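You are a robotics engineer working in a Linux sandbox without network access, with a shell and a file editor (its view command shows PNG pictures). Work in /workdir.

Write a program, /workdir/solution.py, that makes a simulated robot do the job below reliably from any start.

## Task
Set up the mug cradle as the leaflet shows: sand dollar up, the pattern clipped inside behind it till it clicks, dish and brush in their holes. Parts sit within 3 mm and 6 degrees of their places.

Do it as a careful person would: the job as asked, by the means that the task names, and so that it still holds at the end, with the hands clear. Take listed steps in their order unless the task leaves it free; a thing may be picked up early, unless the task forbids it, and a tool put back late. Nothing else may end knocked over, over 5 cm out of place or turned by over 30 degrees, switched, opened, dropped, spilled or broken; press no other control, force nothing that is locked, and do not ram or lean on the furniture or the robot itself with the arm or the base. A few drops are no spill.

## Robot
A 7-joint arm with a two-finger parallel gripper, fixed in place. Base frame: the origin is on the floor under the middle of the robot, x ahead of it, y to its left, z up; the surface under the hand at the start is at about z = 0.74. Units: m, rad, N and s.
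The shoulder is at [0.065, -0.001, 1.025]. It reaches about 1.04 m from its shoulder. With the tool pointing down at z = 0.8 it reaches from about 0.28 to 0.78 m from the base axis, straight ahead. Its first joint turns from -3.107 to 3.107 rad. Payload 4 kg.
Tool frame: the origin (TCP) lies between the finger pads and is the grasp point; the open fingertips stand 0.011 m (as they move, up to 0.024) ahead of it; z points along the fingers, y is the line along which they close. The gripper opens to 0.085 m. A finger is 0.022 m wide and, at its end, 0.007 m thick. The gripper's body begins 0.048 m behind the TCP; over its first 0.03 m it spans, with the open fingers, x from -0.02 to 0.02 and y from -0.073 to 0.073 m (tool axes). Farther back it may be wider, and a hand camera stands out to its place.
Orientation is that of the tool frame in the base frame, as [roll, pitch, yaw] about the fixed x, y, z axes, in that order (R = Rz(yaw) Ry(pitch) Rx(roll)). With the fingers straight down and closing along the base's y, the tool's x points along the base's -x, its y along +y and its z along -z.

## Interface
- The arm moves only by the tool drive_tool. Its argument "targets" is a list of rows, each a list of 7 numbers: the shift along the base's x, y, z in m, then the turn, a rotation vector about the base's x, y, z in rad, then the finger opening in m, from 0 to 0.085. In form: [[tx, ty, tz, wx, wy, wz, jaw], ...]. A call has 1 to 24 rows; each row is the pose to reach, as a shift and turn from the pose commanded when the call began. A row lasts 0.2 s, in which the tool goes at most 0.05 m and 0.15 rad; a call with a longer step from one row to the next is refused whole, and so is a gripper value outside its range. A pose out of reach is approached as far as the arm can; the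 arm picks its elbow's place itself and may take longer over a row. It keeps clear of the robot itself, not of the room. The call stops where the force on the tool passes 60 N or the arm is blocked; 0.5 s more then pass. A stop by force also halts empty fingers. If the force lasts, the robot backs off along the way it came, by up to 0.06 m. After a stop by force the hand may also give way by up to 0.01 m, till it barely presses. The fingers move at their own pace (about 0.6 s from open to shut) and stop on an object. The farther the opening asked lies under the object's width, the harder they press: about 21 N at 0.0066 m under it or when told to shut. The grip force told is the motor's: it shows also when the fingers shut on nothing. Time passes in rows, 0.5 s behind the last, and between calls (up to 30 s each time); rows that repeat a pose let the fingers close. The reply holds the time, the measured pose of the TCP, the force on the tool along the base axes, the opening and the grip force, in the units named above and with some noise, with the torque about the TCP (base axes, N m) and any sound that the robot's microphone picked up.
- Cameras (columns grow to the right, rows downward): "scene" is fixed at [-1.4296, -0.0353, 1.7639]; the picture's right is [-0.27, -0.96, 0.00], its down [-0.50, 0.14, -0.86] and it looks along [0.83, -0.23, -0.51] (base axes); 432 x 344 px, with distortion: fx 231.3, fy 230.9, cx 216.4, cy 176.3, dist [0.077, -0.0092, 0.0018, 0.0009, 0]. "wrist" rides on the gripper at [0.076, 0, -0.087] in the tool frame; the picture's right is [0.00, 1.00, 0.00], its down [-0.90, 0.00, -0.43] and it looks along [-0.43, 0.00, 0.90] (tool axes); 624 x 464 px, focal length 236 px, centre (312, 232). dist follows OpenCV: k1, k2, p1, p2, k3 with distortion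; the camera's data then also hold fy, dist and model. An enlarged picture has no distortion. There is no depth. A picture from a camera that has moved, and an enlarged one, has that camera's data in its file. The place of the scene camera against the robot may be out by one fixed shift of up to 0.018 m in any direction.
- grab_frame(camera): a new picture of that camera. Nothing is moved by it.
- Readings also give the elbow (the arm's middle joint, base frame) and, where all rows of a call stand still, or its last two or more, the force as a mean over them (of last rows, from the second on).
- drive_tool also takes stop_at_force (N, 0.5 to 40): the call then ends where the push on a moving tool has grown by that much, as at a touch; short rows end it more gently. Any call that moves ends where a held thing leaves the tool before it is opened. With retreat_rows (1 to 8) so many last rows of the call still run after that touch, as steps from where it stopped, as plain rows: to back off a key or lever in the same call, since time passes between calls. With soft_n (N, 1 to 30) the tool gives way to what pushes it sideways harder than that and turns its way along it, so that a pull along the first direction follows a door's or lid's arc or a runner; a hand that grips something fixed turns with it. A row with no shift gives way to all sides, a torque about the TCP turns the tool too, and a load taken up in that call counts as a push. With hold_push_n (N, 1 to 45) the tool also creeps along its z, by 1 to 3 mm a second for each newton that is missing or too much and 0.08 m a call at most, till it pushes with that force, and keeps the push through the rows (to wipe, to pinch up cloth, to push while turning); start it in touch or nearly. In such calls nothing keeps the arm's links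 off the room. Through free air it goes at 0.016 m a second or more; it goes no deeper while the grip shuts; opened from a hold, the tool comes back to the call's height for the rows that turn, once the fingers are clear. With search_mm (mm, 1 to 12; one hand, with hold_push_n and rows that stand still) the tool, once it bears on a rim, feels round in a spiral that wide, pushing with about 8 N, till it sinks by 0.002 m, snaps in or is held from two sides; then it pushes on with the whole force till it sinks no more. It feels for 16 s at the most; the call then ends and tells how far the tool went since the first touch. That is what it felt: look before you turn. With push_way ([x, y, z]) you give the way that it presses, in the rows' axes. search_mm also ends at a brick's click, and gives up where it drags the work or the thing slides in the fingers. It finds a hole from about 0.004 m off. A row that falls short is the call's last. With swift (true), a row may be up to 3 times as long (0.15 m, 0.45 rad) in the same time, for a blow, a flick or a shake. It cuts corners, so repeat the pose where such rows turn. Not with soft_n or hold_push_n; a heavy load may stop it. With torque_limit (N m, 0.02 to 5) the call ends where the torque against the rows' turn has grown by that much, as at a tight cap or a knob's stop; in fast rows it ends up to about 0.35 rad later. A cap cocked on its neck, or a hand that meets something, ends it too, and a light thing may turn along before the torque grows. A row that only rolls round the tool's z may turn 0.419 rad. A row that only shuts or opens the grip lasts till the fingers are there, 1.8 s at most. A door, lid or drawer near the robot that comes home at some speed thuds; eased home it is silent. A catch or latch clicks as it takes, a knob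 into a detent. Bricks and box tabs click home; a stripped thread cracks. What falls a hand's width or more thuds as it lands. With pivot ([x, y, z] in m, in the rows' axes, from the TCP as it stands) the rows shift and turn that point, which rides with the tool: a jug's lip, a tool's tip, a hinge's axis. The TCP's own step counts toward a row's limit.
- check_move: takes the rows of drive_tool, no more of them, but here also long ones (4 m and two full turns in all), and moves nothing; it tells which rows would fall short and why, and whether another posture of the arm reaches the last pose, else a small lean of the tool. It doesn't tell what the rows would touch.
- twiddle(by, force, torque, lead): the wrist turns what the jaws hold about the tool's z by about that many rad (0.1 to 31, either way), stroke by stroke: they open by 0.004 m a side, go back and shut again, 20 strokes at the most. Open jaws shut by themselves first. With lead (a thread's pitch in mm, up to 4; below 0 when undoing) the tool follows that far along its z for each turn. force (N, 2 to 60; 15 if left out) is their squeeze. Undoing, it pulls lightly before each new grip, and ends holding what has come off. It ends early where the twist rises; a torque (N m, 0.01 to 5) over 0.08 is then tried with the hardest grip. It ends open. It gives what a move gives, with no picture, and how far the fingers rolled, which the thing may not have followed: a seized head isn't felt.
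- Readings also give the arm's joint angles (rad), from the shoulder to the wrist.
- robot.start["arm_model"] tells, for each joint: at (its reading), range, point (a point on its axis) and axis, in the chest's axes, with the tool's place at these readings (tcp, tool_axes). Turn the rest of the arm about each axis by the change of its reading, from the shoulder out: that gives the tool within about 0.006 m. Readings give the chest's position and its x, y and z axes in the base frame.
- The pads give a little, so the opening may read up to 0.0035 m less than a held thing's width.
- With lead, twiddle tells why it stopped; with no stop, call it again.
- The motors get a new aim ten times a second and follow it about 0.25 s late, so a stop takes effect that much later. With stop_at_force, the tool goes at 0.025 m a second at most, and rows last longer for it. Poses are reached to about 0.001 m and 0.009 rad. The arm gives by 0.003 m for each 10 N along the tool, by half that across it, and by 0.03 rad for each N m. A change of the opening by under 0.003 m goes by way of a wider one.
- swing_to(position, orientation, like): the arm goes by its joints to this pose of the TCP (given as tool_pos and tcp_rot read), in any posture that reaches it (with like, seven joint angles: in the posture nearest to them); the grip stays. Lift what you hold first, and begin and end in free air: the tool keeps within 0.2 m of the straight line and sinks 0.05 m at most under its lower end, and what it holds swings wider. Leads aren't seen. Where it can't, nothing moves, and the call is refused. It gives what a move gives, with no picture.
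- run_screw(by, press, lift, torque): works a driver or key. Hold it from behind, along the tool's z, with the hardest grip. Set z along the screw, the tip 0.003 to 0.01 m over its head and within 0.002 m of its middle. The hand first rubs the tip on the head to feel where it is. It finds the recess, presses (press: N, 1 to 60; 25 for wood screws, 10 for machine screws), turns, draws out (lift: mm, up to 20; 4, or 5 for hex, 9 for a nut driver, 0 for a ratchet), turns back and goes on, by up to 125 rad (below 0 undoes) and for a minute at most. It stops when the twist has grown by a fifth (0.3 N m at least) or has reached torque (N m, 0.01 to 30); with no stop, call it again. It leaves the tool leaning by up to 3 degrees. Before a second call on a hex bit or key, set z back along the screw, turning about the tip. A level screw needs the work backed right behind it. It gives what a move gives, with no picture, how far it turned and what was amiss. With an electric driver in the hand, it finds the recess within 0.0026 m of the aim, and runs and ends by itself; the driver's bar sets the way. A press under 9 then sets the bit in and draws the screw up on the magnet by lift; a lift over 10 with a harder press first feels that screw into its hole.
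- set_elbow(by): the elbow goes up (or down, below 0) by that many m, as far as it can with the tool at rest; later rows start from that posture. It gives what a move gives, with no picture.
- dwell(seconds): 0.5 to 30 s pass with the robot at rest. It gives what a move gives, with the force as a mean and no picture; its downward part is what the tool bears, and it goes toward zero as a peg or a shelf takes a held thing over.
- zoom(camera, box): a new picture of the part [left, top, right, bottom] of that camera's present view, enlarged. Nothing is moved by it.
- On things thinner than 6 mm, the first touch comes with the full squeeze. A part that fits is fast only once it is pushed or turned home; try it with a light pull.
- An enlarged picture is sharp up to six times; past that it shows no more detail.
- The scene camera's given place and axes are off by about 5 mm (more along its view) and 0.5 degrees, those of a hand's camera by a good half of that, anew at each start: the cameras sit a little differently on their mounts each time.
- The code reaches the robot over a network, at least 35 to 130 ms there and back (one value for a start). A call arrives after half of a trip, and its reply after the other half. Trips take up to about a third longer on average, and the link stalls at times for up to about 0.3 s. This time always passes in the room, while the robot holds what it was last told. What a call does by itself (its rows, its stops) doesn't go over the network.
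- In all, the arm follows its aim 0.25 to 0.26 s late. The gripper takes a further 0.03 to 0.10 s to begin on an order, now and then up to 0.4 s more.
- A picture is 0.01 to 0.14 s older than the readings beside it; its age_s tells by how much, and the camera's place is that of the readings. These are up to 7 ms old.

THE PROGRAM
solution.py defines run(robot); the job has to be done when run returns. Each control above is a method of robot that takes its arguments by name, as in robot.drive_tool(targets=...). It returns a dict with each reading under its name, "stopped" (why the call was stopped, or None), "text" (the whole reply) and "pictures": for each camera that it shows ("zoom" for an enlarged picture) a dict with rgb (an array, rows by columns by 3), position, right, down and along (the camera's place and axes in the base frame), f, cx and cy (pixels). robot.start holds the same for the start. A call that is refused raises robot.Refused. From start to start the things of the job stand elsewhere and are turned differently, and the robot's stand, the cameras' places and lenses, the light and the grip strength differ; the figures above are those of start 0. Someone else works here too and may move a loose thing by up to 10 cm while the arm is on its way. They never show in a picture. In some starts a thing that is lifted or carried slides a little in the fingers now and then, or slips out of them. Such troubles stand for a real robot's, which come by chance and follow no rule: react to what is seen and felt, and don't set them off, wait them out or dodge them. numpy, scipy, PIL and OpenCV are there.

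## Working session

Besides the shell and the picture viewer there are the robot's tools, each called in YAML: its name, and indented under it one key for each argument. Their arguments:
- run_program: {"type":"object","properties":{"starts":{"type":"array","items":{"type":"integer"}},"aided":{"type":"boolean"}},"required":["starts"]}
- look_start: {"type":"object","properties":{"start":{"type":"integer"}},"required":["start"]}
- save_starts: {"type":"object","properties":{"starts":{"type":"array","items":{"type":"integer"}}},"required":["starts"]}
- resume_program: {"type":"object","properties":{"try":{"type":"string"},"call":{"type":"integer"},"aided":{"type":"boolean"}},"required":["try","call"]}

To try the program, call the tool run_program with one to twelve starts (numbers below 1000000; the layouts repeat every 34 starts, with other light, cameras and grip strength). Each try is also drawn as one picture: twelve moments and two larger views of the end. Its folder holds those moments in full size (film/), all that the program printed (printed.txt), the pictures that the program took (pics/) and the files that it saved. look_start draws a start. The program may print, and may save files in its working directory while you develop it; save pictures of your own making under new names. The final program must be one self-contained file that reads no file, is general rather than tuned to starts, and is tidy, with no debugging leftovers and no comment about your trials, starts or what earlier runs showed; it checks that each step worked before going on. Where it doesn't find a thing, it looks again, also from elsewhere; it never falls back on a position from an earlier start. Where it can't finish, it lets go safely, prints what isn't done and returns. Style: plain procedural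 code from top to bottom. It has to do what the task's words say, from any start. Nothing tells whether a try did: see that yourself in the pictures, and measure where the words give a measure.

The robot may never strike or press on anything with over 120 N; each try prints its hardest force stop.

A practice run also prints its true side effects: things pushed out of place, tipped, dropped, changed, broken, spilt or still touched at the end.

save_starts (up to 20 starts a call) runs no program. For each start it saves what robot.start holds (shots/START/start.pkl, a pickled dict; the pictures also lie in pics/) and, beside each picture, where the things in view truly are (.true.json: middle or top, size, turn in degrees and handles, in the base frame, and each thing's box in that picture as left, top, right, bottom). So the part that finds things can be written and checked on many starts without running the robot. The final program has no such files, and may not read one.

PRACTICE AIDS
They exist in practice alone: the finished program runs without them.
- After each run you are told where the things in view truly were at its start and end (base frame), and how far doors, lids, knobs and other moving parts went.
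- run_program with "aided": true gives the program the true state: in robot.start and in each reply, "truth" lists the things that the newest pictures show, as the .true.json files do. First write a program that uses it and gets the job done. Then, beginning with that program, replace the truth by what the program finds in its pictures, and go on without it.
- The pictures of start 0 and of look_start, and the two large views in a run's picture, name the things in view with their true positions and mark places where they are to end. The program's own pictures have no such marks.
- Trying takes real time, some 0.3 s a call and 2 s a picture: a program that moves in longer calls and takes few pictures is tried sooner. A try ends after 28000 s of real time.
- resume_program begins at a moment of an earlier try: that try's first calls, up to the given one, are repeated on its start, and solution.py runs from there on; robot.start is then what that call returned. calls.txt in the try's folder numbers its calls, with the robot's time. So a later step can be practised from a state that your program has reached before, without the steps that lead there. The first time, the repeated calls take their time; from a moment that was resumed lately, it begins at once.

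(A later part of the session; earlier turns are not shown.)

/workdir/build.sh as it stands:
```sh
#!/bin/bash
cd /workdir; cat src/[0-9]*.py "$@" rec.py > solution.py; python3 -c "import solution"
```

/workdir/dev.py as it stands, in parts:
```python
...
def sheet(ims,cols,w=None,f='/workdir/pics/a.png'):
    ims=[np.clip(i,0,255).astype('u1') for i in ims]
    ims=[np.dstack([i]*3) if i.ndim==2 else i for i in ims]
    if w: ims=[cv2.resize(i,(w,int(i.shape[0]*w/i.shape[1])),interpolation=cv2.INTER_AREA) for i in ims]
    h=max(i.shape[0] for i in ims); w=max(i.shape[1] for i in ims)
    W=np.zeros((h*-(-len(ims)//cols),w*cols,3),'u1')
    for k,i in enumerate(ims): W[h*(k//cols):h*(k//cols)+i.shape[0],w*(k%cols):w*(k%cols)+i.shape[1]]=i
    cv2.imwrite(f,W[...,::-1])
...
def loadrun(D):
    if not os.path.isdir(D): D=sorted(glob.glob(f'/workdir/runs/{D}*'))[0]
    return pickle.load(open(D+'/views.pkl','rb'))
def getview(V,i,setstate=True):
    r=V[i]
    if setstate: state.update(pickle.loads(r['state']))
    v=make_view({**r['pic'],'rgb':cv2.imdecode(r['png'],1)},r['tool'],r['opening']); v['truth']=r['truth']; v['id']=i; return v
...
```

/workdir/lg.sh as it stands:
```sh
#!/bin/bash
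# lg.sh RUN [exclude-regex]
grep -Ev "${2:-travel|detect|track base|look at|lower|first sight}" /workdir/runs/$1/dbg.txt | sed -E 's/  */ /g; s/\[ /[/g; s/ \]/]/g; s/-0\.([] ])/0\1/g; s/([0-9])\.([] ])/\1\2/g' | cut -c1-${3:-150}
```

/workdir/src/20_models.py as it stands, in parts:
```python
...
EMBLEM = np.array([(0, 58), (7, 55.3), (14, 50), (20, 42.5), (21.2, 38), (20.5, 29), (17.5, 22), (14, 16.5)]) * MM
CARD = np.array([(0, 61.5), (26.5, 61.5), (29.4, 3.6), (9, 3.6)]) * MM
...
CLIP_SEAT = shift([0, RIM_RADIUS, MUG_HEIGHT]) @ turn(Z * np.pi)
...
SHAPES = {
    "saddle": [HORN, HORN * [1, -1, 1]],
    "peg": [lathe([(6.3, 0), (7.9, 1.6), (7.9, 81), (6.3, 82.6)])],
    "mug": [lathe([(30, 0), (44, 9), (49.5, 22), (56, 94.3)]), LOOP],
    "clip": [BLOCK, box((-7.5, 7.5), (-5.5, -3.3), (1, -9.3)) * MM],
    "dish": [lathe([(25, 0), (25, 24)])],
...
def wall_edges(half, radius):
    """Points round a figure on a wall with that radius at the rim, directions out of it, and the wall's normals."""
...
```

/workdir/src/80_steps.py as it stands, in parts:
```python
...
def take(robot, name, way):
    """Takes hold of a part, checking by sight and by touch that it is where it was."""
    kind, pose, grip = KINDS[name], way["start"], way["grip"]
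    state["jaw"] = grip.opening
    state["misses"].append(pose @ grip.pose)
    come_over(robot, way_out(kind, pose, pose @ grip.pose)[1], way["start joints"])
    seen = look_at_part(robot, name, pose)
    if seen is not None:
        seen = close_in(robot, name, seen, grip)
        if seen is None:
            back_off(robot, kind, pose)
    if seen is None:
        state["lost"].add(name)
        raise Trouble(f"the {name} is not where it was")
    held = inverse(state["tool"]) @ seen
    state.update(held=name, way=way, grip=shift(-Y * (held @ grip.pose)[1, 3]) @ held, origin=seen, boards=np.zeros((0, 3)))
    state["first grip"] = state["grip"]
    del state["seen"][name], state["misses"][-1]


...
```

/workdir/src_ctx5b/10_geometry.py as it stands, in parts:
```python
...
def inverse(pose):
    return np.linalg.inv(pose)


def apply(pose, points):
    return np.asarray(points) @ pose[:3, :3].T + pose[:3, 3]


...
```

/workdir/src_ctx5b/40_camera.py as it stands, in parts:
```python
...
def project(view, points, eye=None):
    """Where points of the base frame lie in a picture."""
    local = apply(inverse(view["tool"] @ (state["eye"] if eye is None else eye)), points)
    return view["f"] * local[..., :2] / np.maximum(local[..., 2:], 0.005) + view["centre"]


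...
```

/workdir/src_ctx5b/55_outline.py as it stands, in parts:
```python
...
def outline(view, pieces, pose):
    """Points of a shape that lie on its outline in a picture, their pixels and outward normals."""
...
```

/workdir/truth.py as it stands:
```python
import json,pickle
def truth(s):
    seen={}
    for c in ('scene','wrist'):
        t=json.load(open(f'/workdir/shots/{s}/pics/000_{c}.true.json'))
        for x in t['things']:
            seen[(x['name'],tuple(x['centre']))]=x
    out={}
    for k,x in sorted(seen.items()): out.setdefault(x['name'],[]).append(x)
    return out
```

```bash
cd /workdir && ./lg.sh 043_start106 'first sight|look at|travel' 130 | grep -E 'inspect|track' | tail -27; sed -n '164,166p;212,222p' runs/043_start106/log.txt | cut -c1-150;  python3 - <<'E'
from dev import *
V=loadrun('043_start106')
for i in (53,61,64,len(V)-2):
    print(i,[(t['name'][:6],t.get('tilt')) for t in V[i]['truth'] if 'peg' in t['name'] or 'saddle' in t['name']])
E
```

```text
[c186 v53] inspect rear saddle [-0.3 -0.1 0.1] [0 0.3 -0.1] 0.7549
[c186 v53] inspect front saddle [-0.2 -0.1 0.1] [0.1 0.7 -0.7] 0.7549
[c186 v53] inspect foot peg [0.1 -0.4 0.7] [0.1 -7.5 0] 1
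[c186 v53] inspect handle peg [0.1 -0.2 -0.5] [-0.5 0.6 0] 0.6992
[c186 v53] inspect clipped mug [0 0.4 -5.4] [-0.2 -0.3 -0.2] 0.9307
[c211 v61] track base True [0.1 0.1 0] [0 0 0] 0.9322
[c211 v61] inspect rear saddle [-0.1 -0.3 -0.1] [0 -0.1 -0.3] 0.6916
[c211 v61] inspect front saddle [-0.2 -0.1 0.1] [0.2 0.6 -1] 0.8137
[c211 v61] inspect foot peg [0.6 -0.6 0.8] [0 -7.5 0] 0.9877
[c211 v61] inspect handle peg [0.4 0.5 -1.1] [3.1 -0.5 0] 0.6886
[c211 v61] inspect clipped mug [0 0.1 -1.3] [0 -0.3 0.1] 0.8763
[c228 v64] track base True [-0.1 -0.2 0] [0 0 0] 0.9924
[c228 v64] inspect rear saddle [0 -0.1 -0.1] [-0.1 -0.1 -0.1] 0.6792
[c228 v64] inspect front saddle [0.1 0.1 0.1] [-0.1 0.4 -0.8] 0.83
[c228 v64] inspect foot peg [0 -0.1 -0.1] [0.2 -0.1 0] 1
[c228 v64] inspect handle peg [0.4 0.5 -1] [3.3 -0.8 0] 0.6797
[c228 v64] inspect clipped mug [-0.2 0.4 -0.9] [-0.1 -0.4 -0.2] 0.8821
[c238 v67] track base False [0.3 -0.9 0] [0 0 0.1] 0.9833
[c288 v81] track base False [0.3 0.7 0] [0 0 0] 0.9278
[c302 v84] track base True [0.5 0 0] [0 0 0] 0.956
[c302 v84] inspect rear saddle [0.1 -0.2 -0.5] [-0.1 -1.4 1] 0.6961
[c302 v84] inspect front saddle [0 0 0] [0.2 0.3 -0.7] 0.835
[c302 v84] inspect foot peg [0.2 0.3 -0.1] [0.4 0.8 0] 0.9808
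[c302 v84] inspect handle peg [0.2 0.2 -1] [0.3 -0.1 0] 0.697
[c302 v84] inspect clipped mug [0 0.1 -1.3] [0.1 -0.3 -0.2] 0.9053
[c302 v84] inspect dish [0.2 0.2 -0.3] [-0.3 0.1 0] 1
[c302 v84] inspect brush [-0.2 0.3 -0.2] [0 0 0] 0.8172
164 drive 4  t502.8 p[0.3101, 0.5541, 0.9263] F[-4.2, -7.9, 20.8] M[-0.05, -0.03, -0.01] o0.0002 g22.8 q[ 1.1  0.6 -0.2  1.6  0.4  0.6 -0.7]  ['mean f
165 drive 8  t505.0 p[0.3094, 0.5491, 0.9279] F[-0.6, -0.3, 0.2] M[-0.02, -0.01, 0.0] o0.0002 g26.6 q[ 1.1  0.6 -0.2  1.6  0.4  0.7 -0.7]  ['heard: po
166 drive 5  t506.6 p[0.3028, 0.5422, 0.9395] F[0.3, -0.3, 0.0] M[0.0, -0.01, 0.01] o0.0002 g26.3 q[ 1.1  0.5 -0.2  1.6  0.4  0.7 -0.7]   install/clic
212 swing 0  t580.4 p[0.5992, 0.5133, 1.0624] F[-0.7, -0.3, 0.5] M[-0.02, 0.01, 0.0] o0.0362 g0.0 q[ 0.6  0.6 -0.3  1.3  0.1  0.6 -0.7]   straighten/c
213 swing 0  t582.7 p[0.7429, 0.5883, 1.1651] F[0.9, 0.0, -0.4] M[0.02, 0.03, 0.01] o0.0362 g0.1 q[ 0.6  0.8 -0.2  1.   0.5  0.  -0.4]   straighten/co
214 swing 0  t585.1 p[0.6956, 0.6931, 1.2113] F[-0.6, 0.4, 0.0] M[-0.01, 0.01, -0.01] o0.0362 g0.1 q[ 0.6  1.  -0.1  0.8  1.1 -0.5 -0.2]   straighten/
215 swing 0  t587.5 p[0.5394, 0.7398, 1.0933] F[-0.7, 0.4, 0.1] M[-0.01, 0.05, -0.01] o0.0362 g0.1 q[ 0.7  1.2 -0.   0.6  1.6 -1.1  0. ]   straighten/
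216 swing 0  t589.9 p[0.4246, 0.6513, 0.9042] F[-0.9, 0.6, 0.6] M[-0.02, -0.02, 0.01] o0.0362 g0.0 q[ 0.7  1.4  0.   0.4  2.1 -1.6  0.2]   straighten/
217 drive 8  t592.1 p[0.4256, 0.6508, 0.8338] F[0.2, -0.2, -0.9] M[0.03, -0.01, 0.02] o0.0 g26.6 q[ 0.7  1.4  0.1  0.4  2.1 -1.5  0.3]  ['mean force: 
218 drive 10 {'stop_at_force': 4} t594.7 p[0.4136, 0.6375, 0.8358] F[1.1, 0.3, 0.7] M[0.01, 0.02, 0.0] o0.0 g26.5 q[ 0.7  1.4  0.1  0.6  2.1 -1.5  0.4
219 drive 8  t597.0 p[0.4247, 0.6509, 0.9045] F[0.3, 0.3, -0.3] M[-0.04, 0.01, 0.0] o0.0 g26.4 q[ 0.7  1.4  0.1  0.4  2.  -1.6  0.2]   attempt/install
220 drive 17  t601.1 p[0.4807, 0.4322, 0.9908] F[-0.1, 0.1, -0.3] M[0.0, 0.0, 0.0] o0.0 g26.6 q[ 0.6  0.8  0.3  1.3  2.1 -1.5 -1. ]  ['mean force: [-0
221 zoom 0 {'camera': 'wrist', 'box': [99, 50, 435, 300]}  install/inspect/look_round/snap
222 swing 0  t604.9 p[0.6092, 0.577, 1.0781] F[0.3, 0.4, -0.2] M[-0.03, -0.01, 0.03] o0.0 g27.1 q[ 0.7  0.8  0.3  1.2  1.7 -0.9 -0.8]   look_round/loo
53 [('notche', 0), ('red pe', 0), ('notche', 0), ('red pe', 172)]
61 [('notche', 0), ('red pe', 0), ('notche', 0), ('red pe', 172)]
64 [('notche', 0), ('red pe', 0), ('notche', 0), ('red pe', 180)]
83 [('notche', 0), ('red pe', 0), ('notche', 0), ('red pe', 180)]
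```

```bash
cd /workdir && grep -l '!!' runs/*/dbg.txt | head; for k in saddle peg mug clip dish brush; do echo $k $(for d in runs/0[2-4]*; do grep -q DROP $d/dbg.txt 2>/dev/null || cat $d/dbg.txt 2>/dev/null; done | grep -cE "PLAN (\w+ )?$k (False|True)") $(for d in runs/0[2-4]*; do grep -q DROP $d/dbg.txt 2>/dev/null || grep -H "$k slipped" $d/dbg.txt 2>/dev/null | cut -d/ -f2; done); done; grep -h 'left the tool' runs/04*/log.txt | cut -c1-420 | head -3
```

```text
saddle 74 020_start2 026_start11 031_start13 031_start3 038_start32 038_start32 039_start2
peg 78 021_start5 021_start7 026_start4 026_start7 037_start18 037_start28 040_start105
mug 64
clip 32 021_start10
dish 35
brush 41 038_start32 038_start32 039_start32 043_start106
84 drive 14  t143.5 p[0.1766, 0.5698, 0.9042] F[0.7, 0.2, 2.9] M[0.02, -0.03, -0.02] o0.0001 g15.7 q[ 1.3  0.8 -0.1  1.2  0.1  1.2 -0.5] stopped in row 3: the held thing left the tool; the commanded pose is now the measured one ['stopped in row 3: the held thing left the tool; the commanded pose is now the measured one'] carry/come_over/travel/drive
```

```bash
cd /workdir && ./lg.sh 021_start10 'xxx' 140 | grep -B14 -m1 'clip slipped' | cut -c1-130; for r in 026_start11 031_start13 031_start3 038_start32 039_start2 037_start18 037_start28 039_start32 043_start106; do n=$(grep -m1 slipped runs/$r/dbg.txt | sed -E 's/\[c([0-9]+).*/\1/'); echo $r $(grep -m1 slipped runs/$r/dbg.txt | cut -d' ' -f5-6); sed -n "$((n-1)),${n}p" runs/$r/log.txt | sed -E 's/q\[[^]]*\]//; s/F\[[^]]*\] M\[[^]]*\]//' | cut -c1-130; done
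```

```text
 ~~~~~~~~^^^^^^^
 File "solution.py", line 1409, in put_back
 feel(robot, shift(-Z * 0.005) @ state["origin"] @ inverse(state["grip"]), 3, 0.003)
 ~~~~^^^^^^^^^^^^^^^^^^^^^^^^^^^^^^^^^^^^^^^^^^^^^^^^^^^^^^^^^^^^^^^^^^^^^^^^^^^^^^^
 File "solution.py", line 321, in feel
 return bool(move(robot, pose, step, stop_at_force=force)["stopped"])
 ~~~~^^^^^^^^^^^^^^^^^^^^^^^^^^^^^^^^^^^^^^^^
 File "solution.py", line 311, in move
 return drive(robot, line(state["aim"], pose, step), **options)
 File "solution.py", line 296, in drive
 check_hold(reply)
 ~~~~~~~~~~^^^^^^^
 File "solution.py", line 278, in check_hold
 raise Trouble(f"the {name} slipped out of the fingers")
<run_path>.Trouble: the clip slipped out of the fingers
026_start11 rear saddle
25 drive 4  t48.1 p[0.0394, 0.702, 0.8622]  o0.0121 g20.4    install/carry/move/drive
26 drive 21  t50.9 p[0.1866, 0.5574, 0.9467]  o0.0001 g17.1  stopped in row 11: the held thing left the tool; the commanded pose i
031_start13 front saddle
44 drive 9  t78.1 p[0.0514, 0.7303, 0.862]  o0.0118 g28.8    run/install/carry/drive
45 drive 24  t81.1 p[0.1206, 0.6599, 0.942]  o0.0 g23.4  stopped in row 12: the held thing left the tool; the commanded pose is no
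031_start3 rear saddle
25 drive 24  t50.7 p[0.2728, 0.4985, 0.9309]  o0.0119 g39.2    carry/come_over/travel/drive
26 drive 15  t54.2 p[0.2835, 0.4182, 0.8643]  o0.0 g31.3  stopped in row 15: the held thing left the tool; the commanded pose is n
038_start32 rear saddle
25 drive 2  t42.9 p[0.0791, 0.6348, 0.7915]  o0.0121 g26.9   ['mean force: [-0.15, -0.17, 0.28]'] take/close_in/set_jaw/drive
26 drive 8  t45.1 p[0.0784, 0.6344, 0.862]  o0.0 g21.7    deliver/carry/lift/drive
039_start2 rear saddle
28 zoom 0 {'camera': 'wrist', 'box': [43, 0, 624, 432]}  install/deliver/carry/snap
29 drive 7  t53.0 p[0.407, 0.131, 0.8404]  o0.0 g23.0  stopped in row 7: the held thing left the tool; the commanded pose is now t
037_start18 foot peg
79 drive 8  t140.7 p[0.0913, 0.6919, 0.8869]  o0.0162 g28.5    deliver/carry/lift/drive
80 drive 12  t143.7 p[0.1733, 0.5432, 0.89]  o0.0 g23.9   ['mean force: [0.24, 0.1, 0.35]'] carry/come_over/travel/drive
037_start28 foot peg
63 drive 9  t108.0 p[0.188, 0.5314, 0.8864]  o0.0159 g41.9    deliver/carry/lift/drive
64 drive 17  t110.8 p[0.3665, 0.3538, 0.9401]  o0.0 g31.3  stopped in row 12: the held thing left the tool; the commanded pose is 
039_start32 brush slipped
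265 drive 8  t463.8 p[0.5646, 0.1223, 0.9216]  o0.0119 g26.8    deliver/carry/lift/drive
266 drive 14  t467.2 p[0.4632, 0.4242, 0.9244]  o0.0024 g20.9   ['mean force: [-0.17, 0.27, 0.18]'] carry/come_over/travel/drive
043_start106 brush slipped
260 drive 8  t680.0 p[0.5207, 0.2123, 0.9227]  o0.0114 g33.1    deliver/carry/lift/drive
261 drive 14  t683.4 p[0.3153, 0.4495, 0.9242]  o0.0033 g27.6   ['mean force: [-0.05, -0.13, 1.29]'] carry/come_over/travel/drive
```

```bash
cd /workdir && ./build.sh && cp -r src src_ctx6a
```

```text
(no output)
```

run_program:
  starts: [108,109,110,111,112,113,114,115,116,117,118,119]
  aided: true

```text
start 108: the program ran to its end; ended at 516 s after 290 calls; force stops 0; side effects: none; picture: runs/044_start108/film.png
truly, at the start (base frame, m): cradle base middle [0.387, 0.416, 0.75], turned -45.0 degrees; notched saddle middle [0.111, 0.666, 0.779], turned -52.0 degrees; red peg middle [0.147, 0.522, 0.787], turned -52.0 degrees; notched saddle middle [0.148, 0.619, 0.779], turned -52.0 degrees; red peg middle [0.242, 0.596, 0.787], turned -52.0 degrees; frosted glass mug middle [0.549, 0.231, 0.805], turned -25.0 degrees; paint dish middle [0.51, 0.124, 0.77], turned -45.0 degrees; chubby blue brush middle [0.577, 0.063, 0.821], turned -45.0 degrees; pattern clip middle [0.703, 0.209, 0.816], turned -45.0 degrees; mug board middle [0.574, 0.187, 0.789], turned -45.0 degrees
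truly, at the end (base frame, m): cradle base middle [0.387, 0.416, 0.75], turned -45.0 degrees; notched saddle middle [0.379, 0.407, 0.783], turned 135.0 degrees; red peg middle [0.43, 0.483, 0.791], turned -77.0 degrees; notched saddle middle [0.342, 0.444, 0.783], turned -45.0 degrees; red peg middle [0.315, 0.472, 0.791], turned -79.0 degrees; frosted glass mug middle [0.368, 0.447, 0.837], turned -135.0 degrees; paint dish middle [0.414, 0.318, 0.762], turned -150.0 degrees; chubby blue brush middle [0.499, 0.389, 0.825], turned -30.0 degrees; pattern clip middle [0.367, 0.419, 0.889], turned -135.0 degrees; cradle parts board middle [0.154, 0.611, 0.749], turned -52.0 degrees
truly, parts that move: brown carton back bottom flap turns from 90 (shut) to 0 (open) degrees: 0 at the start, 0 to 0 on the way, 0 at the end
The cradle is set up.

start 109: the program ran to its end; ended at 436 s after 238 calls; force stops 0; side effects: none; picture: runs/044_start109/film.png
truly, at the start (base frame, m): cradle base middle [0.434, 0.195, 0.75], turned -92.0 degrees; notched saddle middle [0.504, 0.589, 0.779], turned -99.0 degrees; red peg middle [0.424, 0.465, 0.787], turned -99.0 degrees; notched saddle middle [0.495, 0.53, 0.779], turned -99.0 degrees; red peg middle [0.543, 0.447, 0.787], turned -99.0 degrees; frosted glass mug middle [0.543, -0.08, 0.805], turned -77.0 degrees; paint dish middle [0.434, -0.116, 0.77], turned -97.0 degrees; chubby blue brush middle [0.428, -0.206, 0.821], turned -97.0 degrees; pattern clip middle [0.603, -0.228, 0.798], turned 97.0 degrees; leaflet middle [0.8, 0.16, 0.873], turned -94.0 degrees; mug board middle [0.524, -0.127, 0.789], turned -97.0 degrees
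truly, at the end (base frame, m): cradle base middle [0.434, 0.195, 0.75], turned -92.0 degrees; notched saddle middle [0.422, 0.195, 0.783], turned 88.0 degrees; red peg middle [0.426, 0.288, 0.791], turned -130.0 degrees; notched saddle middle [0.424, 0.247, 0.783], turned 88.0 degrees; red peg middle [0.512, 0.21, 0.791], turned -111.0 degrees; frosted glass mug middle [0.444, 0.233, 0.837], turned 178.0 degrees; paint dish middle [0.381, 0.11, 0.762], turned 171.0 degrees; chubby blue brush middle [0.49, 0.096, 0.825], turned -89.0 degrees; pattern clip middle [0.423, 0.214, 0.889], turned 178.0 degrees; cradle parts board middle [0.493, 0.52, 0.749], turned -99.0 degrees
The cradle is set up.

start 110: the program ran to its end; ended at 467 s after 262 calls; force stops 0; side effects: none; picture: runs/044_start110/film.png
truly, at the start (base frame, m): cradle base middle [0.411, 0.453, 0.75], turned 132.0 degrees; notched saddle middle [0.113, 0.733, 0.779], turned -51.0 degrees; red peg middle [0.151, 0.59, 0.787], turned -51.0 degrees; notched saddle middle [0.151, 0.686, 0.779], turned -51.0 degrees; red peg middle [0.244, 0.666, 0.787], turned -51.0 degrees; frosted glass mug middle [0.6, 0.293, 0.805], turned -22.0 degrees; paint dish middle [0.567, 0.183, 0.77], turned -42.0 degrees; chubby blue brush middle [0.637, 0.126, 0.821], turned -42.0 degrees; pattern clip middle [0.755, 0.279, 0.816], turned -42.0 degrees; cradle parts board middle [0.157, 0.679, 0.749], turned -51.0 degrees
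truly, at the end (base frame, m): cradle base middle [0.411, 0.453, 0.75], turned 132.0 degrees; notched saddle middle [0.42, 0.461, 0.783], turned 132.0 degrees; red peg middle [0.365, 0.388, 0.791], turned -79.0 degrees; notched saddle middle [0.455, 0.423, 0.783], turned 132.0 degrees; red peg middle [0.481, 0.393, 0.791], turned -59.0 degrees; frosted glass mug middle [0.429, 0.421, 0.837], turned 42.0 degrees; chubby blue brush middle [0.3, 0.485, 0.825], turned 42.0 degrees; pattern clip middle [0.43, 0.449, 0.889], turned 42.0 degrees; mug board middle [0.627, 0.25, 0.789], turned -42.0 degrees
The cradle is set up.

start 111: the program ran to its end; ended at 539 s after 313 calls; force stops 0; side effects: none; picture: runs/044_start111/film.png
truly, at the start (base frame, m): cradle base middle [0.468, 0.07, 0.75], turned -90.0 degrees; notched saddle middle [0.44, 0.471, 0.779], turned -78.0 degrees; red peg middle [0.408, 0.327, 0.787], turned -78.0 degrees; notched saddle middle [0.452, 0.412, 0.779], turned -78.0 degrees; red peg middle [0.526, 0.351, 0.787], turned -78.0 degrees; frosted glass mug middle [0.527, -0.176, 0.805], turned 174.0 degrees; paint dish middle [0.391, -0.219, 0.77], turned -86.0 degrees; chubby blue brush middle [0.402, -0.308, 0.821], turned -86.0 degrees; pattern clip middle [0.593, -0.28, 0.816], turned -86.0 degrees; cradle parts board middle [0.454, 0.403, 0.749], turned -78.0 degrees
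truly, at the end (base frame, m): cradle base middle [0.468, 0.07, 0.75], turned -90.0 degrees; notched saddle middle [0.456, 0.07, 0.783], turned 90.0 degrees; red peg middle [0.456, 0.162, 0.791], turned -89.0 degrees; notched saddle middle [0.456, 0.122, 0.783], turned -90.0 degrees; red peg middle [0.546, 0.087, 0.791], turned -125.0 degrees; frosted glass mug middle [0.476, 0.107, 0.837], turned 180.0 degrees; paint dish middle [0.418, -0.017, 0.762], turned 163.0 degrees; chubby blue brush middle [0.528, -0.027, 0.825], turned -23.0 degrees; pattern clip middle [0.456, 0.088, 0.889], turned 180.0 degrees; cradle parts board middle [0.454, 0.402, 0.749], turned -78.0 degrees
Trouble: the brush slipped out of the fingers.
The cradle is set up.

start 112: the program ran to its end; ended at 426 s after 243 calls; force stops 0; side effects: none; picture: runs/044_start112/film.png
truly, at the start (base frame, m): cradle base middle [0.317, 0.416, 0.75], turned -45.0 degrees; notched saddle middle [0.014, 0.696, 0.779], turned -50.0 degrees; red peg middle [0.054, 0.554, 0.787], turned -50.0 degrees; notched saddle middle [0.052, 0.65, 0.779], turned -50.0 degrees; red peg middle [0.147, 0.631, 0.787], turned -50.0 degrees; frosted glass mug middle [0.511, 0.264, 0.805], turned -27.0 degrees; paint dish middle [0.468, 0.158, 0.77], turned -47.0 degrees; chubby blue brush middle [0.533, 0.096, 0.821], turned -47.0 degrees; pattern clip middle [0.676, 0.243, 0.798], turned -46.0 degrees; leaflet middle [0.542, 0.612, 0.873], turned -46.0 degrees; cradle parts board middle [0.059, 0.642, 0.749], turned -50.0 degrees
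truly, at the end (base frame, m): cradle base middle [0.317, 0.416, 0.75], turned -45.0 degrees; notched saddle middle [0.309, 0.407, 0.783], turned 135.0 degrees; red peg middle [0.359, 0.483, 0.791], turned -75.0 degrees; notched saddle middle [0.272, 0.444, 0.783], turned -45.0 degrees; red peg middle [0.243, 0.472, 0.791], turned -56.0 degrees; frosted glass mug middle [0.297, 0.447, 0.837], turned -135.0 degrees; paint dish middle [0.344, 0.318, 0.762], turned -152.0 degrees; chubby blue brush middle [0.429, 0.389, 0.825], turned -32.0 degrees; pattern clip middle [0.297, 0.419, 0.889], turned -135.0 degrees; cradle parts board middle [0.059, 0.642, 0.749], turned -50.0 degrees
The cradle is set up.

start 113: the program ran to its end; ended at 1443 s after 709 calls; force stops 0; side effects: none; picture: runs/044_start113/film.png
truly, at the start (base frame, m): cradle base middle [0.252, 0.431, 0.75], turned 70.0 degrees; notched saddle middle [-0.026, 0.714, 0.779], turned -36.0 degrees; notched saddle middle [0.022, 0.679, 0.779], turned -36.0 degrees; red peg middle [0.118, 0.684, 0.787], turned -36.0 degrees; frosted glass mug middle [0.465, 0.278, 0.805], turned -26.0 degrees; paint dish middle [0.425, 0.171, 0.77], turned -46.0 degrees; chubby blue brush middle [0.491, 0.109, 0.821], turned -46.0 degrees; pattern clip middle [0.619, 0.254, 0.816], turned -46.0 degrees; mug board middle [0.49, 0.233, 0.789], turned -46.0 degrees; leaflet middle [0.487, 0.632, 0.873], turned -43.0 degrees
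truly, at the end (base frame, m): cradle base middle [0.252, 0.43, 0.75], turned 69.0 degrees; notched saddle middle [0.264, 0.429, 0.784], turned -111.0 degrees; notched saddle middle [0.244, 0.374, 0.784], turned 69.0 degrees; red peg middle [0.231, 0.34, 0.791], turned -87.0 degrees; frosted glass mug middle [0.236, 0.411, 0.833], turned -18.0 degrees; paint dish middle [0.421, 0.168, 0.77], turned -47.0 degrees; chubby blue brush middle [0.487, 0.107, 0.821], turned -46.0 degrees; pattern clip middle [0.625, 0.258, 0.798], turned -47.0 degrees
Trouble: the rear saddle slipped out of the fingers.
Trouble: the mug is not where it was.
Trouble: the mug is not where it was.
Trouble: the mug is nowhere in sight.
Trouble: the arm met something on its way.
Trouble: the mug is nowhere in sight.
Trouble: the mug is not where it was.
Trouble: the mug is nowhere in sight.
Trouble: the mug is nowhere in sight.
Trouble: the mug is nowhere in sight.
Trouble: the mug is nowhere in sight.
Trouble: the mug is nowhere in sight.
Not done: mug, clip, dish, brush.

start 114: the program ran to its end; ended at 510 s after 280 calls; force stops 0; side effects: none; picture: runs/044_start114/film.png
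truly, at the start (base frame, m): cradle base middle [0.332, 0.42, 0.75], turned -128.0 degrees; notched saddle middle [0.0, 0.652, 0.779], turned -33.0 degrees; red peg middle [0.081, 0.529, 0.787], turned -33.0 degrees; notched saddle middle [0.05, 0.62, 0.779], turned -33.0 degrees; red peg middle [0.146, 0.63, 0.787], turned -33.0 degrees; frosted glass mug middle [0.488, 0.233, 0.805], turned -27.0 degrees; paint dish middle [0.446, 0.127, 0.77], turned -47.0 degrees; chubby blue brush middle [0.511, 0.065, 0.821], turned -47.0 degrees; pattern clip middle [0.641, 0.206, 0.816], turned -47.0 degrees; mug board middle [0.512, 0.188, 0.789], turned -47.0 degrees; leaflet middle [0.539, 0.617, 0.873], turned -49.0 degrees
truly, at the end (base frame, m): cradle base middle [0.332, 0.42, 0.75], turned -128.0 degrees; notched saddle middle [0.323, 0.428, 0.783], turned -127.0 degrees; notched saddle middle [0.354, 0.469, 0.783], turned -128.0 degrees; red peg middle [0.405, 0.387, 0.791], turned -153.0 degrees; frosted glass mug middle [0.361, 0.444, 0.837], turned 143.0 degrees; paint dish middle [0.238, 0.38, 0.762], turned 41.0 degrees; chubby blue brush middle [0.32, 0.305, 0.825], turned -8.0 degrees; pattern clip middle [0.333, 0.441, 0.889], turned 143.0 degrees; leaflet middle [0.539, 0.617, 0.873], turned -49.0 degrees; cradle parts board middle [0.058, 0.615, 0.749], turned -33.0 degrees
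Trouble: the handle peg slipped out of the fingers.
Trouble: the foot peg is out of the fingertips' reach.
Trouble: the foot peg is out of the fingertips' reach.
The cradle is set up.

start 115: the program ran to its end; ended at 464 s after 260 calls; force stops 0; side effects: none; picture: runs/044_start115/film.png
truly, at the start (base frame, m): cradle base middle [0.26, 0.391, 0.75], turned 132.0 degrees; notched saddle middle [0.03, 0.711, 0.779], turned -49.0 degrees; red peg middle [0.073, 0.57, 0.787], turned -49.0 degrees; notched saddle middle [0.07, 0.666, 0.779], turned -49.0 degrees; red peg middle [0.164, 0.648, 0.787], turned -49.0 degrees; frosted glass mug middle [0.503, 0.253, 0.805], turned -23.0 degrees; paint dish middle [0.469, 0.144, 0.77], turned -43.0 degrees; chubby blue brush middle [0.539, 0.086, 0.821], turned -43.0 degrees; pattern clip middle [0.658, 0.238, 0.816], turned -43.0 degrees; cradle parts board middle [0.076, 0.658, 0.749], turned -49.0 degrees
truly, at the end (base frame, m): cradle base middle [0.26, 0.391, 0.75], turned 132.0 degrees; notched saddle middle [0.268, 0.399, 0.783], turned 132.0 degrees; red peg middle [0.213, 0.326, 0.791], turned -98.0 degrees; notched saddle middle [0.303, 0.36, 0.783], turned -48.0 degrees; red peg middle [0.329, 0.33, 0.791], turned -98.0 degrees; frosted glass mug middle [0.278, 0.358, 0.837], turned 42.0 degrees; chubby blue brush middle [0.15, 0.425, 0.825], turned 88.0 degrees; pattern clip middle [0.28, 0.386, 0.889], turned 42.0 degrees; mug board middle [0.53, 0.21, 0.789], turned -43.0 degrees
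The cradle is set up.

start 116: the program ran to its end; ended at 417 s after 233 calls; force stops 0; side effects: none; picture: runs/044_start116/film.png
truly, at the start (base frame, m): cradle base middle [0.352, 0.38, 0.75], turned -45.0 degrees; notched saddle middle [0.048, 0.658, 0.779], turned -52.0 degrees; notched saddle middle [0.085, 0.611, 0.779], turned -52.0 degrees; red peg middle [0.178, 0.588, 0.787], turned -52.0 degrees; frosted glass mug middle [0.516, 0.189, 0.805], turned -25.0 degrees; paint dish middle [0.477, 0.081, 0.77], turned -45.0 degrees; chubby blue brush middle [0.545, 0.021, 0.821], turned -45.0 degrees; pattern clip middle [0.67, 0.168, 0.816], turned -45.0 degrees; leaflet middle [0.529, 0.581, 0.873], turned -45.0 degrees; mug board middle [0.541, 0.145, 0.789], turned -45.0 degrees
truly, at the end (base frame, m): cradle base middle [0.352, 0.38, 0.75], turned -45.0 degrees; notched saddle middle [0.344, 0.372, 0.783], turned -45.0 degrees; red peg middle [0.279, 0.437, 0.791], turned -97.0 degrees; notched saddle middle [0.307, 0.408, 0.783], turned -45.0 degrees; red peg middle [0.394, 0.448, 0.791], turned -57.0 degrees; frosted glass mug middle [0.332, 0.413, 0.837], turned -135.0 degrees; paint dish middle [0.379, 0.283, 0.762], turned -150.0 degrees; chubby blue brush middle [0.463, 0.354, 0.825], turned -30.0 degrees; pattern clip middle [0.331, 0.385, 0.889], turned -135.0 degrees; cradle parts board middle [0.091, 0.603, 0.749], turned -52.0 degrees
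The cradle is set up.

start 117: the program ran to its end; ended at 524 s after 335 calls; force stops 0; side effects: none; picture: runs/044_start117/film.png
truly, at the start (base frame, m): cradle base middle [0.352, 0.38, 0.75], turned -45.0 degrees; notched saddle middle [0.072, 0.62, 0.779], turned -49.0 degrees; red peg middle [0.116, 0.479, 0.787], turned -49.0 degrees; notched saddle middle [0.112, 0.575, 0.779], turned -49.0 degrees; red peg middle [0.206, 0.558, 0.787], turned -49.0 degrees; frosted glass mug middle [0.551, 0.221, 0.805], turned -35.0 degrees; paint dish middle [0.494, 0.122, 0.77], turned -55.0 degrees; chubby blue brush middle [0.55, 0.051, 0.821], turned -55.0 degrees; pattern clip middle [0.699, 0.173, 0.816], turned -55.0 degrees; mug board middle [0.568, 0.173, 0.789], turned -55.0 degrees; leaflet middle [0.556, 0.599, 0.873], turned -46.0 degrees
truly, at the end (base frame, m): cradle base middle [0.357, 0.384, 0.75], turned -45.0 degrees; notched saddle middle [0.348, 0.376, 0.784], turned -45.0 degrees; red peg middle [0.399, 0.452, 0.791], turned -74.0 degrees; notched saddle middle [0.312, 0.412, 0.783], turned -45.0 degrees; red peg middle [0.283, 0.441, 0.791], turned -74.0 degrees; frosted glass mug middle [0.337, 0.416, 0.837], turned -135.0 degrees; paint dish middle [0.383, 0.287, 0.762], turned -160.0 degrees; chubby blue brush middle [0.468, 0.357, 0.825], turned -18.0 degrees; pattern clip middle [0.336, 0.388, 0.889], turned -135.0 degrees; cradle parts board middle [0.118, 0.567, 0.749], turned -49.0 degrees
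Trouble: the front saddle does not go into its hole.
The cradle is set up.

start 118: the program ran to its end; ended at 574 s after 353 calls; force stops 0; side effects: none; picture: runs/044_start118/film.png
truly, at the start (base frame, m): cradle base middle [0.313, 0.377, 0.75], turned -142.0 degrees; notched saddle middle [0.05, 0.649, 0.779], turned -39.0 degrees; red peg middle [0.118, 0.517, 0.787], turned -39.0 degrees; notched saddle middle [0.096, 0.611, 0.779], turned -39.0 degrees; red peg middle [0.193, 0.611, 0.787], turned -39.0 degrees; frosted glass mug middle [0.489, 0.222, 0.805], turned -15.0 degrees; paint dish middle [0.471, 0.109, 0.77], turned -35.0 degrees; chubby blue brush middle [0.547, 0.062, 0.821], turned -35.0 degrees; pattern clip middle [0.644, 0.229, 0.816], turned -35.0 degrees; mug board middle [0.522, 0.183, 0.789], turned -35.0 degrees; leaflet middle [0.545, 0.564, 0.873], turned -40.0 degrees
truly, at the end (base frame, m): cradle base middle [0.313, 0.377, 0.75], turned -142.0 degrees; notched saddle middle [0.346, 0.419, 0.783], turned -141.0 degrees; red peg middle [0.375, 0.327, 0.791], turned -41.0 degrees; notched saddle middle [0.306, 0.386, 0.783], turned -142.0 degrees; frosted glass mug middle [0.347, 0.393, 0.837], turned 129.0 degrees; paint dish middle [0.214, 0.361, 0.762], turned 23.0 degrees; chubby blue brush middle [0.274, 0.268, 0.825], turned -17.0 degrees; pattern clip middle [0.319, 0.397, 0.889], turned 129.0 degrees; leaflet middle [0.545, 0.564, 0.873], turned -40.0 degrees; cradle parts board middle [0.104, 0.605, 0.749], turned -39.0 degrees
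truly, parts that move: brown carton back bottom flap turns from 90 (shut) to 0 (open) degrees: 0 at the start, 0 to 0 on the way, 0 at the end
The cradle is set up.

start 119: the program ran to its end; ended at 483 s after 281 calls; force stops 0; side effects: none; picture: runs/044_start119/film.png
truly, at the start (base frame, m): cradle base middle [0.352, 0.522, 0.75], turned -45.0 degrees; notched saddle middle [0.075, 0.747, 0.779], turned -42.0 degrees; red peg middle [0.135, 0.612, 0.787], turned -42.0 degrees; notched saddle middle [0.12, 0.707, 0.779], turned -42.0 degrees; red peg middle [0.216, 0.701, 0.787], turned -42.0 degrees; frosted glass mug middle [0.527, 0.345, 0.805], turned -24.0 degrees; paint dish middle [0.49, 0.237, 0.77], turned -44.0 degrees; chubby blue brush middle [0.558, 0.178, 0.821], turned -44.0 degrees; pattern clip middle [0.682, 0.325, 0.816], turned -44.0 degrees; mug board middle [0.553, 0.301, 0.789], turned -44.0 degrees
truly, at the end (base frame, m): cradle base middle [0.352, 0.522, 0.75], turned -45.0 degrees; notched saddle middle [0.344, 0.513, 0.783], turned -45.0 degrees; red peg middle [0.394, 0.589, 0.791], turned -47.0 degrees; notched saddle middle [0.307, 0.55, 0.783], turned -45.0 degrees; red peg middle [0.279, 0.578, 0.791], turned -67.0 degrees; frosted glass mug middle [0.332, 0.554, 0.837], turned -135.0 degrees; paint dish middle [0.379, 0.425, 0.762], turned -149.0 degrees; chubby blue brush middle [0.464, 0.495, 0.825], turned -29.0 degrees; pattern clip middle [0.331, 0.526, 0.889], turned -135.0 degrees; cradle parts board middle [0.127, 0.7, 0.749], turned -42.0 degrees
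The cradle is set up.
```

```bash
cd /workdir && python3 sm.py 044
```

```text
044_start108 rs2 fs2 fp2 hp2 m c p cm cm d2 b2 Fmax 4@115
      st0 pt0 st0 pt0 mug(-35.4,8.5)t83 dt0 bt0 clip(-16.3,-12.0)t83
044_start109 rs3 fs2 fp2 hp2 m c p d2 b2 Fmax 4@122
      st0 pt1 st0 pt0 mug(-38.3,8.7)t83 dt0 bt0 clip(-18.6,-11.7)t83
044_start110 rs2 fs2 fp2 hp2 m c p cm d2 b2 Fmax 4@123
      st0 pt0 st0 pt0 mug(-35.8,8.0)t83 dt0 bt0 clip(-15.7,-11.4)t83
044_start111 rs4 fs2 fp3 hp2 m m c p cm d2 b <c276 v80 brush slipped out of the f> b2 Fmax 4@127
      st0 pt0 st0 pt0 mug(-37.0,8.0)t83 dt0 bt0 clip(-18.0,-12.0)t83
044_start112 rs2 fs4 fp2 hp3 m c p d2 b2 Fmax 4@124
      st0 pt0 st0 pt0 mug(-36.1,7.8)t83 dt0 bt0 clip(-16.3,-12.0)t83
044_start113 rs <c25 v12 rear saddle slipped out of> rs^ rs4 fs2 fp2 hp2 m c <c217 v63 REFUSED swing_to it found > <c239 v70 mug is not where it was> <c244 v73 mug is not where it was> <c249 v73 REFUSED swing_to it found > <c274 v81 REFUSED swing_to it found > <c276 v81 REFUSED swing_to it found > <c280 v82 REFUSED swing_to it found > <c282 v82 REFUSED swing_to it found > <c323 v100 mug is nowhere in sight> <c326 v100 REFUSED swing_to it found > <c339 v105 arm met something on its w> <c352 v110 REFUSED swing_to it found > <c389 v126 mug is nowhere in sight> <c393 v126 REFUSED swing_to it found > <c407 v131 REFUSED swing_to it found > m <c433 v142 mug is not where it was> <c453 v150 REFUSED swing_to it found > <c483 v163 mug is nowhere in sight> <c486 v163 REFUSED swing_to it found > <c503 v169 REFUSED swing_to it found > <c505 v169 REFUSED swing_to it found > <c540 v184 mug is nowhere in sight> <c543 v184 REFUSED swing_to it found > <c559 v190 REFUSED swing_to it found > <c561 v190 REFUSED swing_to it found > <c596 v205 mug is nowhere in sight>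 <c599 v205 REFUSED swing_to it found > <c615 v211 REFUSED swing_to it found > <c617 v211 REFUSED swing_to it found > <c652 v226 mug is nowhere in sight> <c655 v226 REFUSED swing_to it found > <c671 v232 REFUSED swing_to it found > <c673 v232 REFUSED swing_to it found > <c708 v247 mug is nowhere in sight> Fmax 4@188
      st6 pt3 st6 pt0 mug(-23.5,8.1)t46 dt0 bt0 clip(-26.9,-409.9)t1
044_start114 rs2 fs2 fp2 hp <c80 v22 handle peg slipped out of > hp2 m c p cm <c230 v70 foot peg is out of the fin> <c230 v70 foot peg is out of the fin> d2 b2 Fmax 4@137
      st0 pt0 st0 pt180 mug(-36.8,8.1)t83 dt0 bt0 clip(-17.2,-12.1)t83
044_start115 rs2 fs2 fp2 hp4 m c p cm d2 b2 Fmax 4@195
      st0 pt0 st0 pt0 mug(-36.6,8.7)t83 dt0 bt0 clip(-17.1,-11.5)t83
044_start116 rs2 fs2 fp2 hp2 m c p d2 b2 Fmax 4@112
      st0 pt0 st0 pt0 mug(-37.5,9.2)t83 dt0 bt0 clip(-18.4,-11.3)t83
044_start117 rs2 fs <c144 v18 front saddle does not go i>34 fp2 hp2 m c p d2 b2 Fmax 6@86
      st0 pt0 st0 pt0 mug(-36.8,8.5)t83 dt0 bt0 clip(-17.7,-12.0)t83
044_start118 rs6 fs3 fp6 hp4 m c p cm cm d12 b2 Fmax 4@151
      st0 pt0 st0 pt0 mug(-36.6,8.3)t83 dt0 bt0 clip(-17.0,-12.1)t83
044_start119 rs3 fs5 fp2 hp3 m c p cm d2 b2 Fmax 5@222
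      st0 pt0 st0 pt0 mug(-36.8,8.5)t83 dt0 bt0 clip(-17.7,-12.0)t83
```

```bash
cd /workdir && ./lg.sh 044_start113 'first sight' 150 | awk '/PLAN mug/{p=1} p' | grep -v inspect | head -48 | tail -36; sed -n '214,239p' runs/044_start113/log.txt | sed -E 's/M\[[^]]*\]//; s/\[.mean[^]]*\].\]//; s/  */ /g' | cut -c1-190
```

```text
[c194 v56] travel 9 0 0.05025 [1.35 0.48 0 1.43 0.14 1.42 -2.11]
[c196 v57] travel 32 0 0.05159 [1.76 0.18 0 1.75 0.43 1.34 1.43]
[c199 v58] track base True [-0.5 -0.3 0] [0 0 -0.1] 0.8863
[c199 v58] travel 13 0 0.07482 [0.71 0.43 0 1.55 0.5 0.97 0.99]
[c201 v59] travel 10 0 0.05825 [0.3 0.67 0 1.17 -0.14 1.26 0.83]
[c203 v60] travel 13 0 0.04199 [0.03 0.34 0 1.9 -0.88 0.74 0.35]
[c205 v61] detect clip [617.5 252.4 837.9] [-6.4 -0.2 -46.1] 0.8699
[c205 v61] PLAN clip False 4.775 [0 -16.7 22.9] [-180 -64 90] [0.16 0.57 -0.02 2.11 0.88 -0.65 -0.41] [1.15 1.04 0 0.6 0.02 1.84 0.06]
[c205 v61] travel 15 0 0.01254 [0.16 0.57 -0.02 2.11 0.88 -0.65 -0.41]
[c208 v62] look at clip [-0.1 0.1 0] [0 0 0.4] 0.8831
[c211 v63] look at clip [-0.2 0 0] [0 0 -0.2] 0.8344
[c213 v63] gripped 0.016 [-0.14 -0.04 0.81]
[c214 v63] travel 37 0.38 0.002998 [1.15 1.04 0 0.6 0.03 1.84 0.06]
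[c217 v63] REFUSED swing_to it found no way there; nothing moved
[c221 v64] track base False [0.4 0.3 0] [0 0 0] 0.985
[c222 v65] in hand [0 3.9 0.1] [9 0 0] 0.9677
[c223 v66] look at mug [0.5 0 -0.1] [0 0.2 0] 1
[c225 v67] look at mug [-0.1 -0.1 0.1] [0.1 0 0] 0.9091
[c227 v68] in hand [0 -0.9 0.2] [-3 0 0] 0.8958
[c229 v68] push -0.5 1.5 -0.0247 0.2056 [0.26 1.7 0.92]
[c230 v68] push 1.155 2.845 -0.5218 0.05975 [0.3 3.04 -0.55]
[c231 v68] push 2.741 4.259 -0.8517 -0.2774 [-0.31 4.76 -2.14]
[c232 v68] push 4.442 5.558 -0.6965 -0.06362 [0.2 6.08 -3.71]
[c233 v68] push 6.052 6.948 -0.3646 0.2713 [-0.31 6.76 -5.6]
[c234 v68] push 7.55 8.45 -0.4967 0.04083 [0.39 8.6 -7.16]
[c238 v69] in hand [0 -1 0.3] [-3.3 0 -0.1] 0.7778
[c239 v70] look at mug [0.4 0 0.4] [0 0.1 0] 0.3529
[c239 v70] TROUBLE the mug is not where it was
[c240 v70] travel 5 0 0.002992 [1.15 1.1 0 0.47 0.03 1.94 0.06]
[c242 v71] track base False [0.7 0 0] [0 0 0.1] 0.9565
[c243 v72] in hand [-0.1 0 0] [0 0.1 0.1] 0.7407
[c244 v73] look at mug [1.4 0 -0.1] [0 0 0] 0.3636
[c244 v73] TROUBLE the mug is not where it was
[c245 v73] travel 36 0.32 0.002992 [0.16 0.52 -0.03 2.08 0.98 -0.56 -0.53]
[c249 v73] REFUSED swing_to it found no way there; nothing moved
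[c252 v74] in hand [0 0 -0.1] [2 0 -0.1] 0.7736
214 drive 8 t411.6 p[0.6082, 0.243, 0.933] F[-0.2, 0.4, 0.9] o0.016 g41.4 q[ 0.1 0.6 -0.1 2.1 0.9 -0.6 -0.4] deliver/carry/lift/drive
215 swing 0 t414.8 p[0.6035, 0.2627, 1.0475] F[0.4, 0.0, 0.2] o0.016 g41.7 q[ 0.1 0.4 -0.1 2. 1.5 -0.5 -1.1] carry/come_over/travel/swing
216 swing 0 t416.7 p[0.7105, 0.2637, 1.1609] F[0.5, 0.1, 0.3] o0.016 g41.6 q[ 0.2 0.3 -0.1 1.7 1.6 -0.1 -1.3] carry/come_over/travel/swing
217 swing_to REFUSED it found no way there; nothing moved carry/come_over/travel/swing
218 drive 8 t418.9 p[0.7272, 0.3549, 1.069] F[0.4, -0.1, -1.4] o0.016 g41.9 q[ 0.5 0.7 -0.3 1.1 1. 0.9 -0.7] come_over/travel/swing/drive
219 swing 0 t421.8 p[0.5352, 0.4628, 0.9607] F[0.4, 0.9, -0.3] o0.016 g41.8 q[ 0.9 0.9 -0. 0.8 0.4 1.4 -0.3] carry/come_over/travel/swing
220 swing 0 t423.9 p[0.3, 0.5234, 0.9263] F[0.2, 0.1, 0.0] o0.016 g42.4 q[ 1.2 1. -0. 0.6 0. 1.8 0.1] carry/come_over/travel/swing
221 zoom 0 {'camera': 'wrist', 'box': [147, 87, 434, 300]} install/deliver/carry/snap
222 zoom 0 {'camera': 'wrist', 'box': [181, 192, 419, 369]} deliver/hang_clip/look_in_hand/snap
223 zoom 0 {'camera': 'wrist', 'box': [166, 204, 401, 378]} hang_clip/look_at_mug/look_at_part/snap
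224 drive 3 t425.6 p[0.3007, 0.5261, 0.9251] F[0.2, -0.1, 0.1] o0.016 g41.5 q[1.2 1.1 0. 0.4 0. 2. 0.1] deliver/hang_clip/arrive/drive
225 zoom 0 {'camera': 'wrist', 'box': [169, 197, 398, 367]} hang_clip/look_at_mug/look_at_part/snap
226 drive 9 t428.1 p[0.2787, 0.4676, 0.9222] F[0.4, 0.0, -0.9] o0.016 g41.8 q[ 1.1 0.9 -0. 0.9 0. 1.8 0.1] deliver/hang_clip/arrive/drive
227 zoom 0 {'camera': 'wrist', 'box': [185, 182, 417, 355]} deliver/hang_clip/look_in_hand/snap
228 drive 8 t430.7 p[0.273, 0.4533, 0.9206] F[-0.6, -0.3, -0.7] o0.016 g41.6 q[ 1.1 0.9 -0. 1. 0. 1.7 0.1] deliver/hang_clip/move/drive
229 drive 5 t432.3 p[0.2729, 0.4523, 0.9154] F[0.2, -1.1, -1.2] o0.016 g41.7 q[ 1.1 0.9 -0. 1. 0. 1.7 0.1] deliver/hang_clip/push_clip/drive
230 drive 4 t433.6 p[0.2724, 0.4511, 0.9139] F[-0.3, -0.7, -0.2] o0.016 g41.8 q[ 1.1 0.9 -0. 1. 0. 1.7 0. ] deliver/hang_clip/push_clip/drive
231 drive 4 t435.0 p[0.2714, 0.45, 0.912] F[-0.5, 0.5, -1.1] o0.016 g41.8 q[ 1.1 0.9 -0. 1. 0. 1.7 0. ] deliver/hang_clip/push_clip/drive
232 drive 4 t436.4 p[0.2714, 0.4485, 0.9105] F[-0.1, -1.0, -0.7] o0.016 g41.6 q[ 1.1 0.9 -0. 1. 0. 1.7 0. ] deliver/hang_clip/push_clip/drive
233 drive 4 t437.8 p[0.2703, 0.447, 0.9096] F[0.0, 0.7, -0.1] o0.016 g41.8 q[ 1.1 0.9 -0. 1. 0. 1.7 0. ] deliver/hang_clip/push_clip/drive
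234 drive 4 t439.2 p[0.2705, 0.4455, 0.9076] F[0.9, 1.3, 0.1] o0.016 g42.2 q[ 1.1 0.9 -0. 1. 0. 1.7 0. ] deliver/hang_clip/push_clip/drive
235 drive 4 t440.6 p[0.2699, 0.4444, 0.9173] F[-0.5, -0.4, -2.1] o0.016 g41.6 q[ 1.1 0.9 -0. 1. 0. 1.7 0. ] hang_clip/push_clip/move/drive
236 drive 10 t443.1 p[0.2773, 0.467, 0.9228] F[-0.5, 1.0, -0.2] o0.016 g42.2 q[ 1.1 0.9 -0. 0.9 0. 1.7 0. ] deliver/hang_clip/arrive/drive
237 drive 10 t445.7 p[0.2994, 0.5255, 0.9298] F[0.0, -1.2, -0.4] o0.016 g41.6 q[ 1.2 1.1 -0. 0.4 0. 2. 0.1] deliver/hang_clip/arrive/drive
238 zoom 0 {'camera': 'wrist', 'box': [184, 185, 418, 359]} deliver/hang_clip/look_in_hand/snap
239 zoom 0 {'camera': 'wrist', 'box': [171, 196, 398, 365]} hang_clip/look_at_mug/look_at_part/snap
```

```bash
cd /workdir && cat > t.py <<'E'
from dev import *
V=loadrun('044_start113'); ims=[]
for i in (63,65,68,69):
    v=getview(V,i); s2=pickle.loads(V[i+1]['state'])
    P=v['tool']@s2['grip'] if i>63 else s2['origin']; P0=v['tool']@s2['first grip']
    t={t['name']:t for t in V[i]['truth']}; c=t.get('pattern clip'); m=t.get('frosted glass mug')
    if c: print(i,np.round(apply(inverse(P0),c['centre'])*1e3,1),round(np.degrees(np.arccos(P0[2,2]))-c['tilt'],1),m and (m['centre'],m['tilt']))
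    im=v['rgb'].copy(); im=cv2.resize(im,None,fx=1.25,fy=1.25)
    px=np.vstack([outline(v,SHAPES['clip'],P)[1][::4]]+[project(v,apply(P@inverse(CLIP_SEAT),wall_edges(f,0.0514)[0][::2])) for f in (CARD,EMBLEM)])
    for q in px*1.25: cv2.circle(im,(int(q[0]*8),int(q[1]*8)),9,(0,255,0),-1,shift=3)
    cv2.putText(im,str(i),(5,25),0,0.9,(255,0,255),2); ims.append(im)
sheet(ims,2)
E
python3 t.py
```

```text
63 [ -0.3   6.5 -21.1] 0.8 ([0.232, 0.399, 0.837], 83)
65 [  0.4  17.3 -24.9] 12.0 ([0.232, 0.399, 0.837], 83)
68 [ -0.1  17.1 -24.6] 12.1 ([0.232, 0.399, 0.837], 83)
69 [ -0.3  17.1 -25.4] 12.0 ([0.236, 0.411, 0.833], 46)
```

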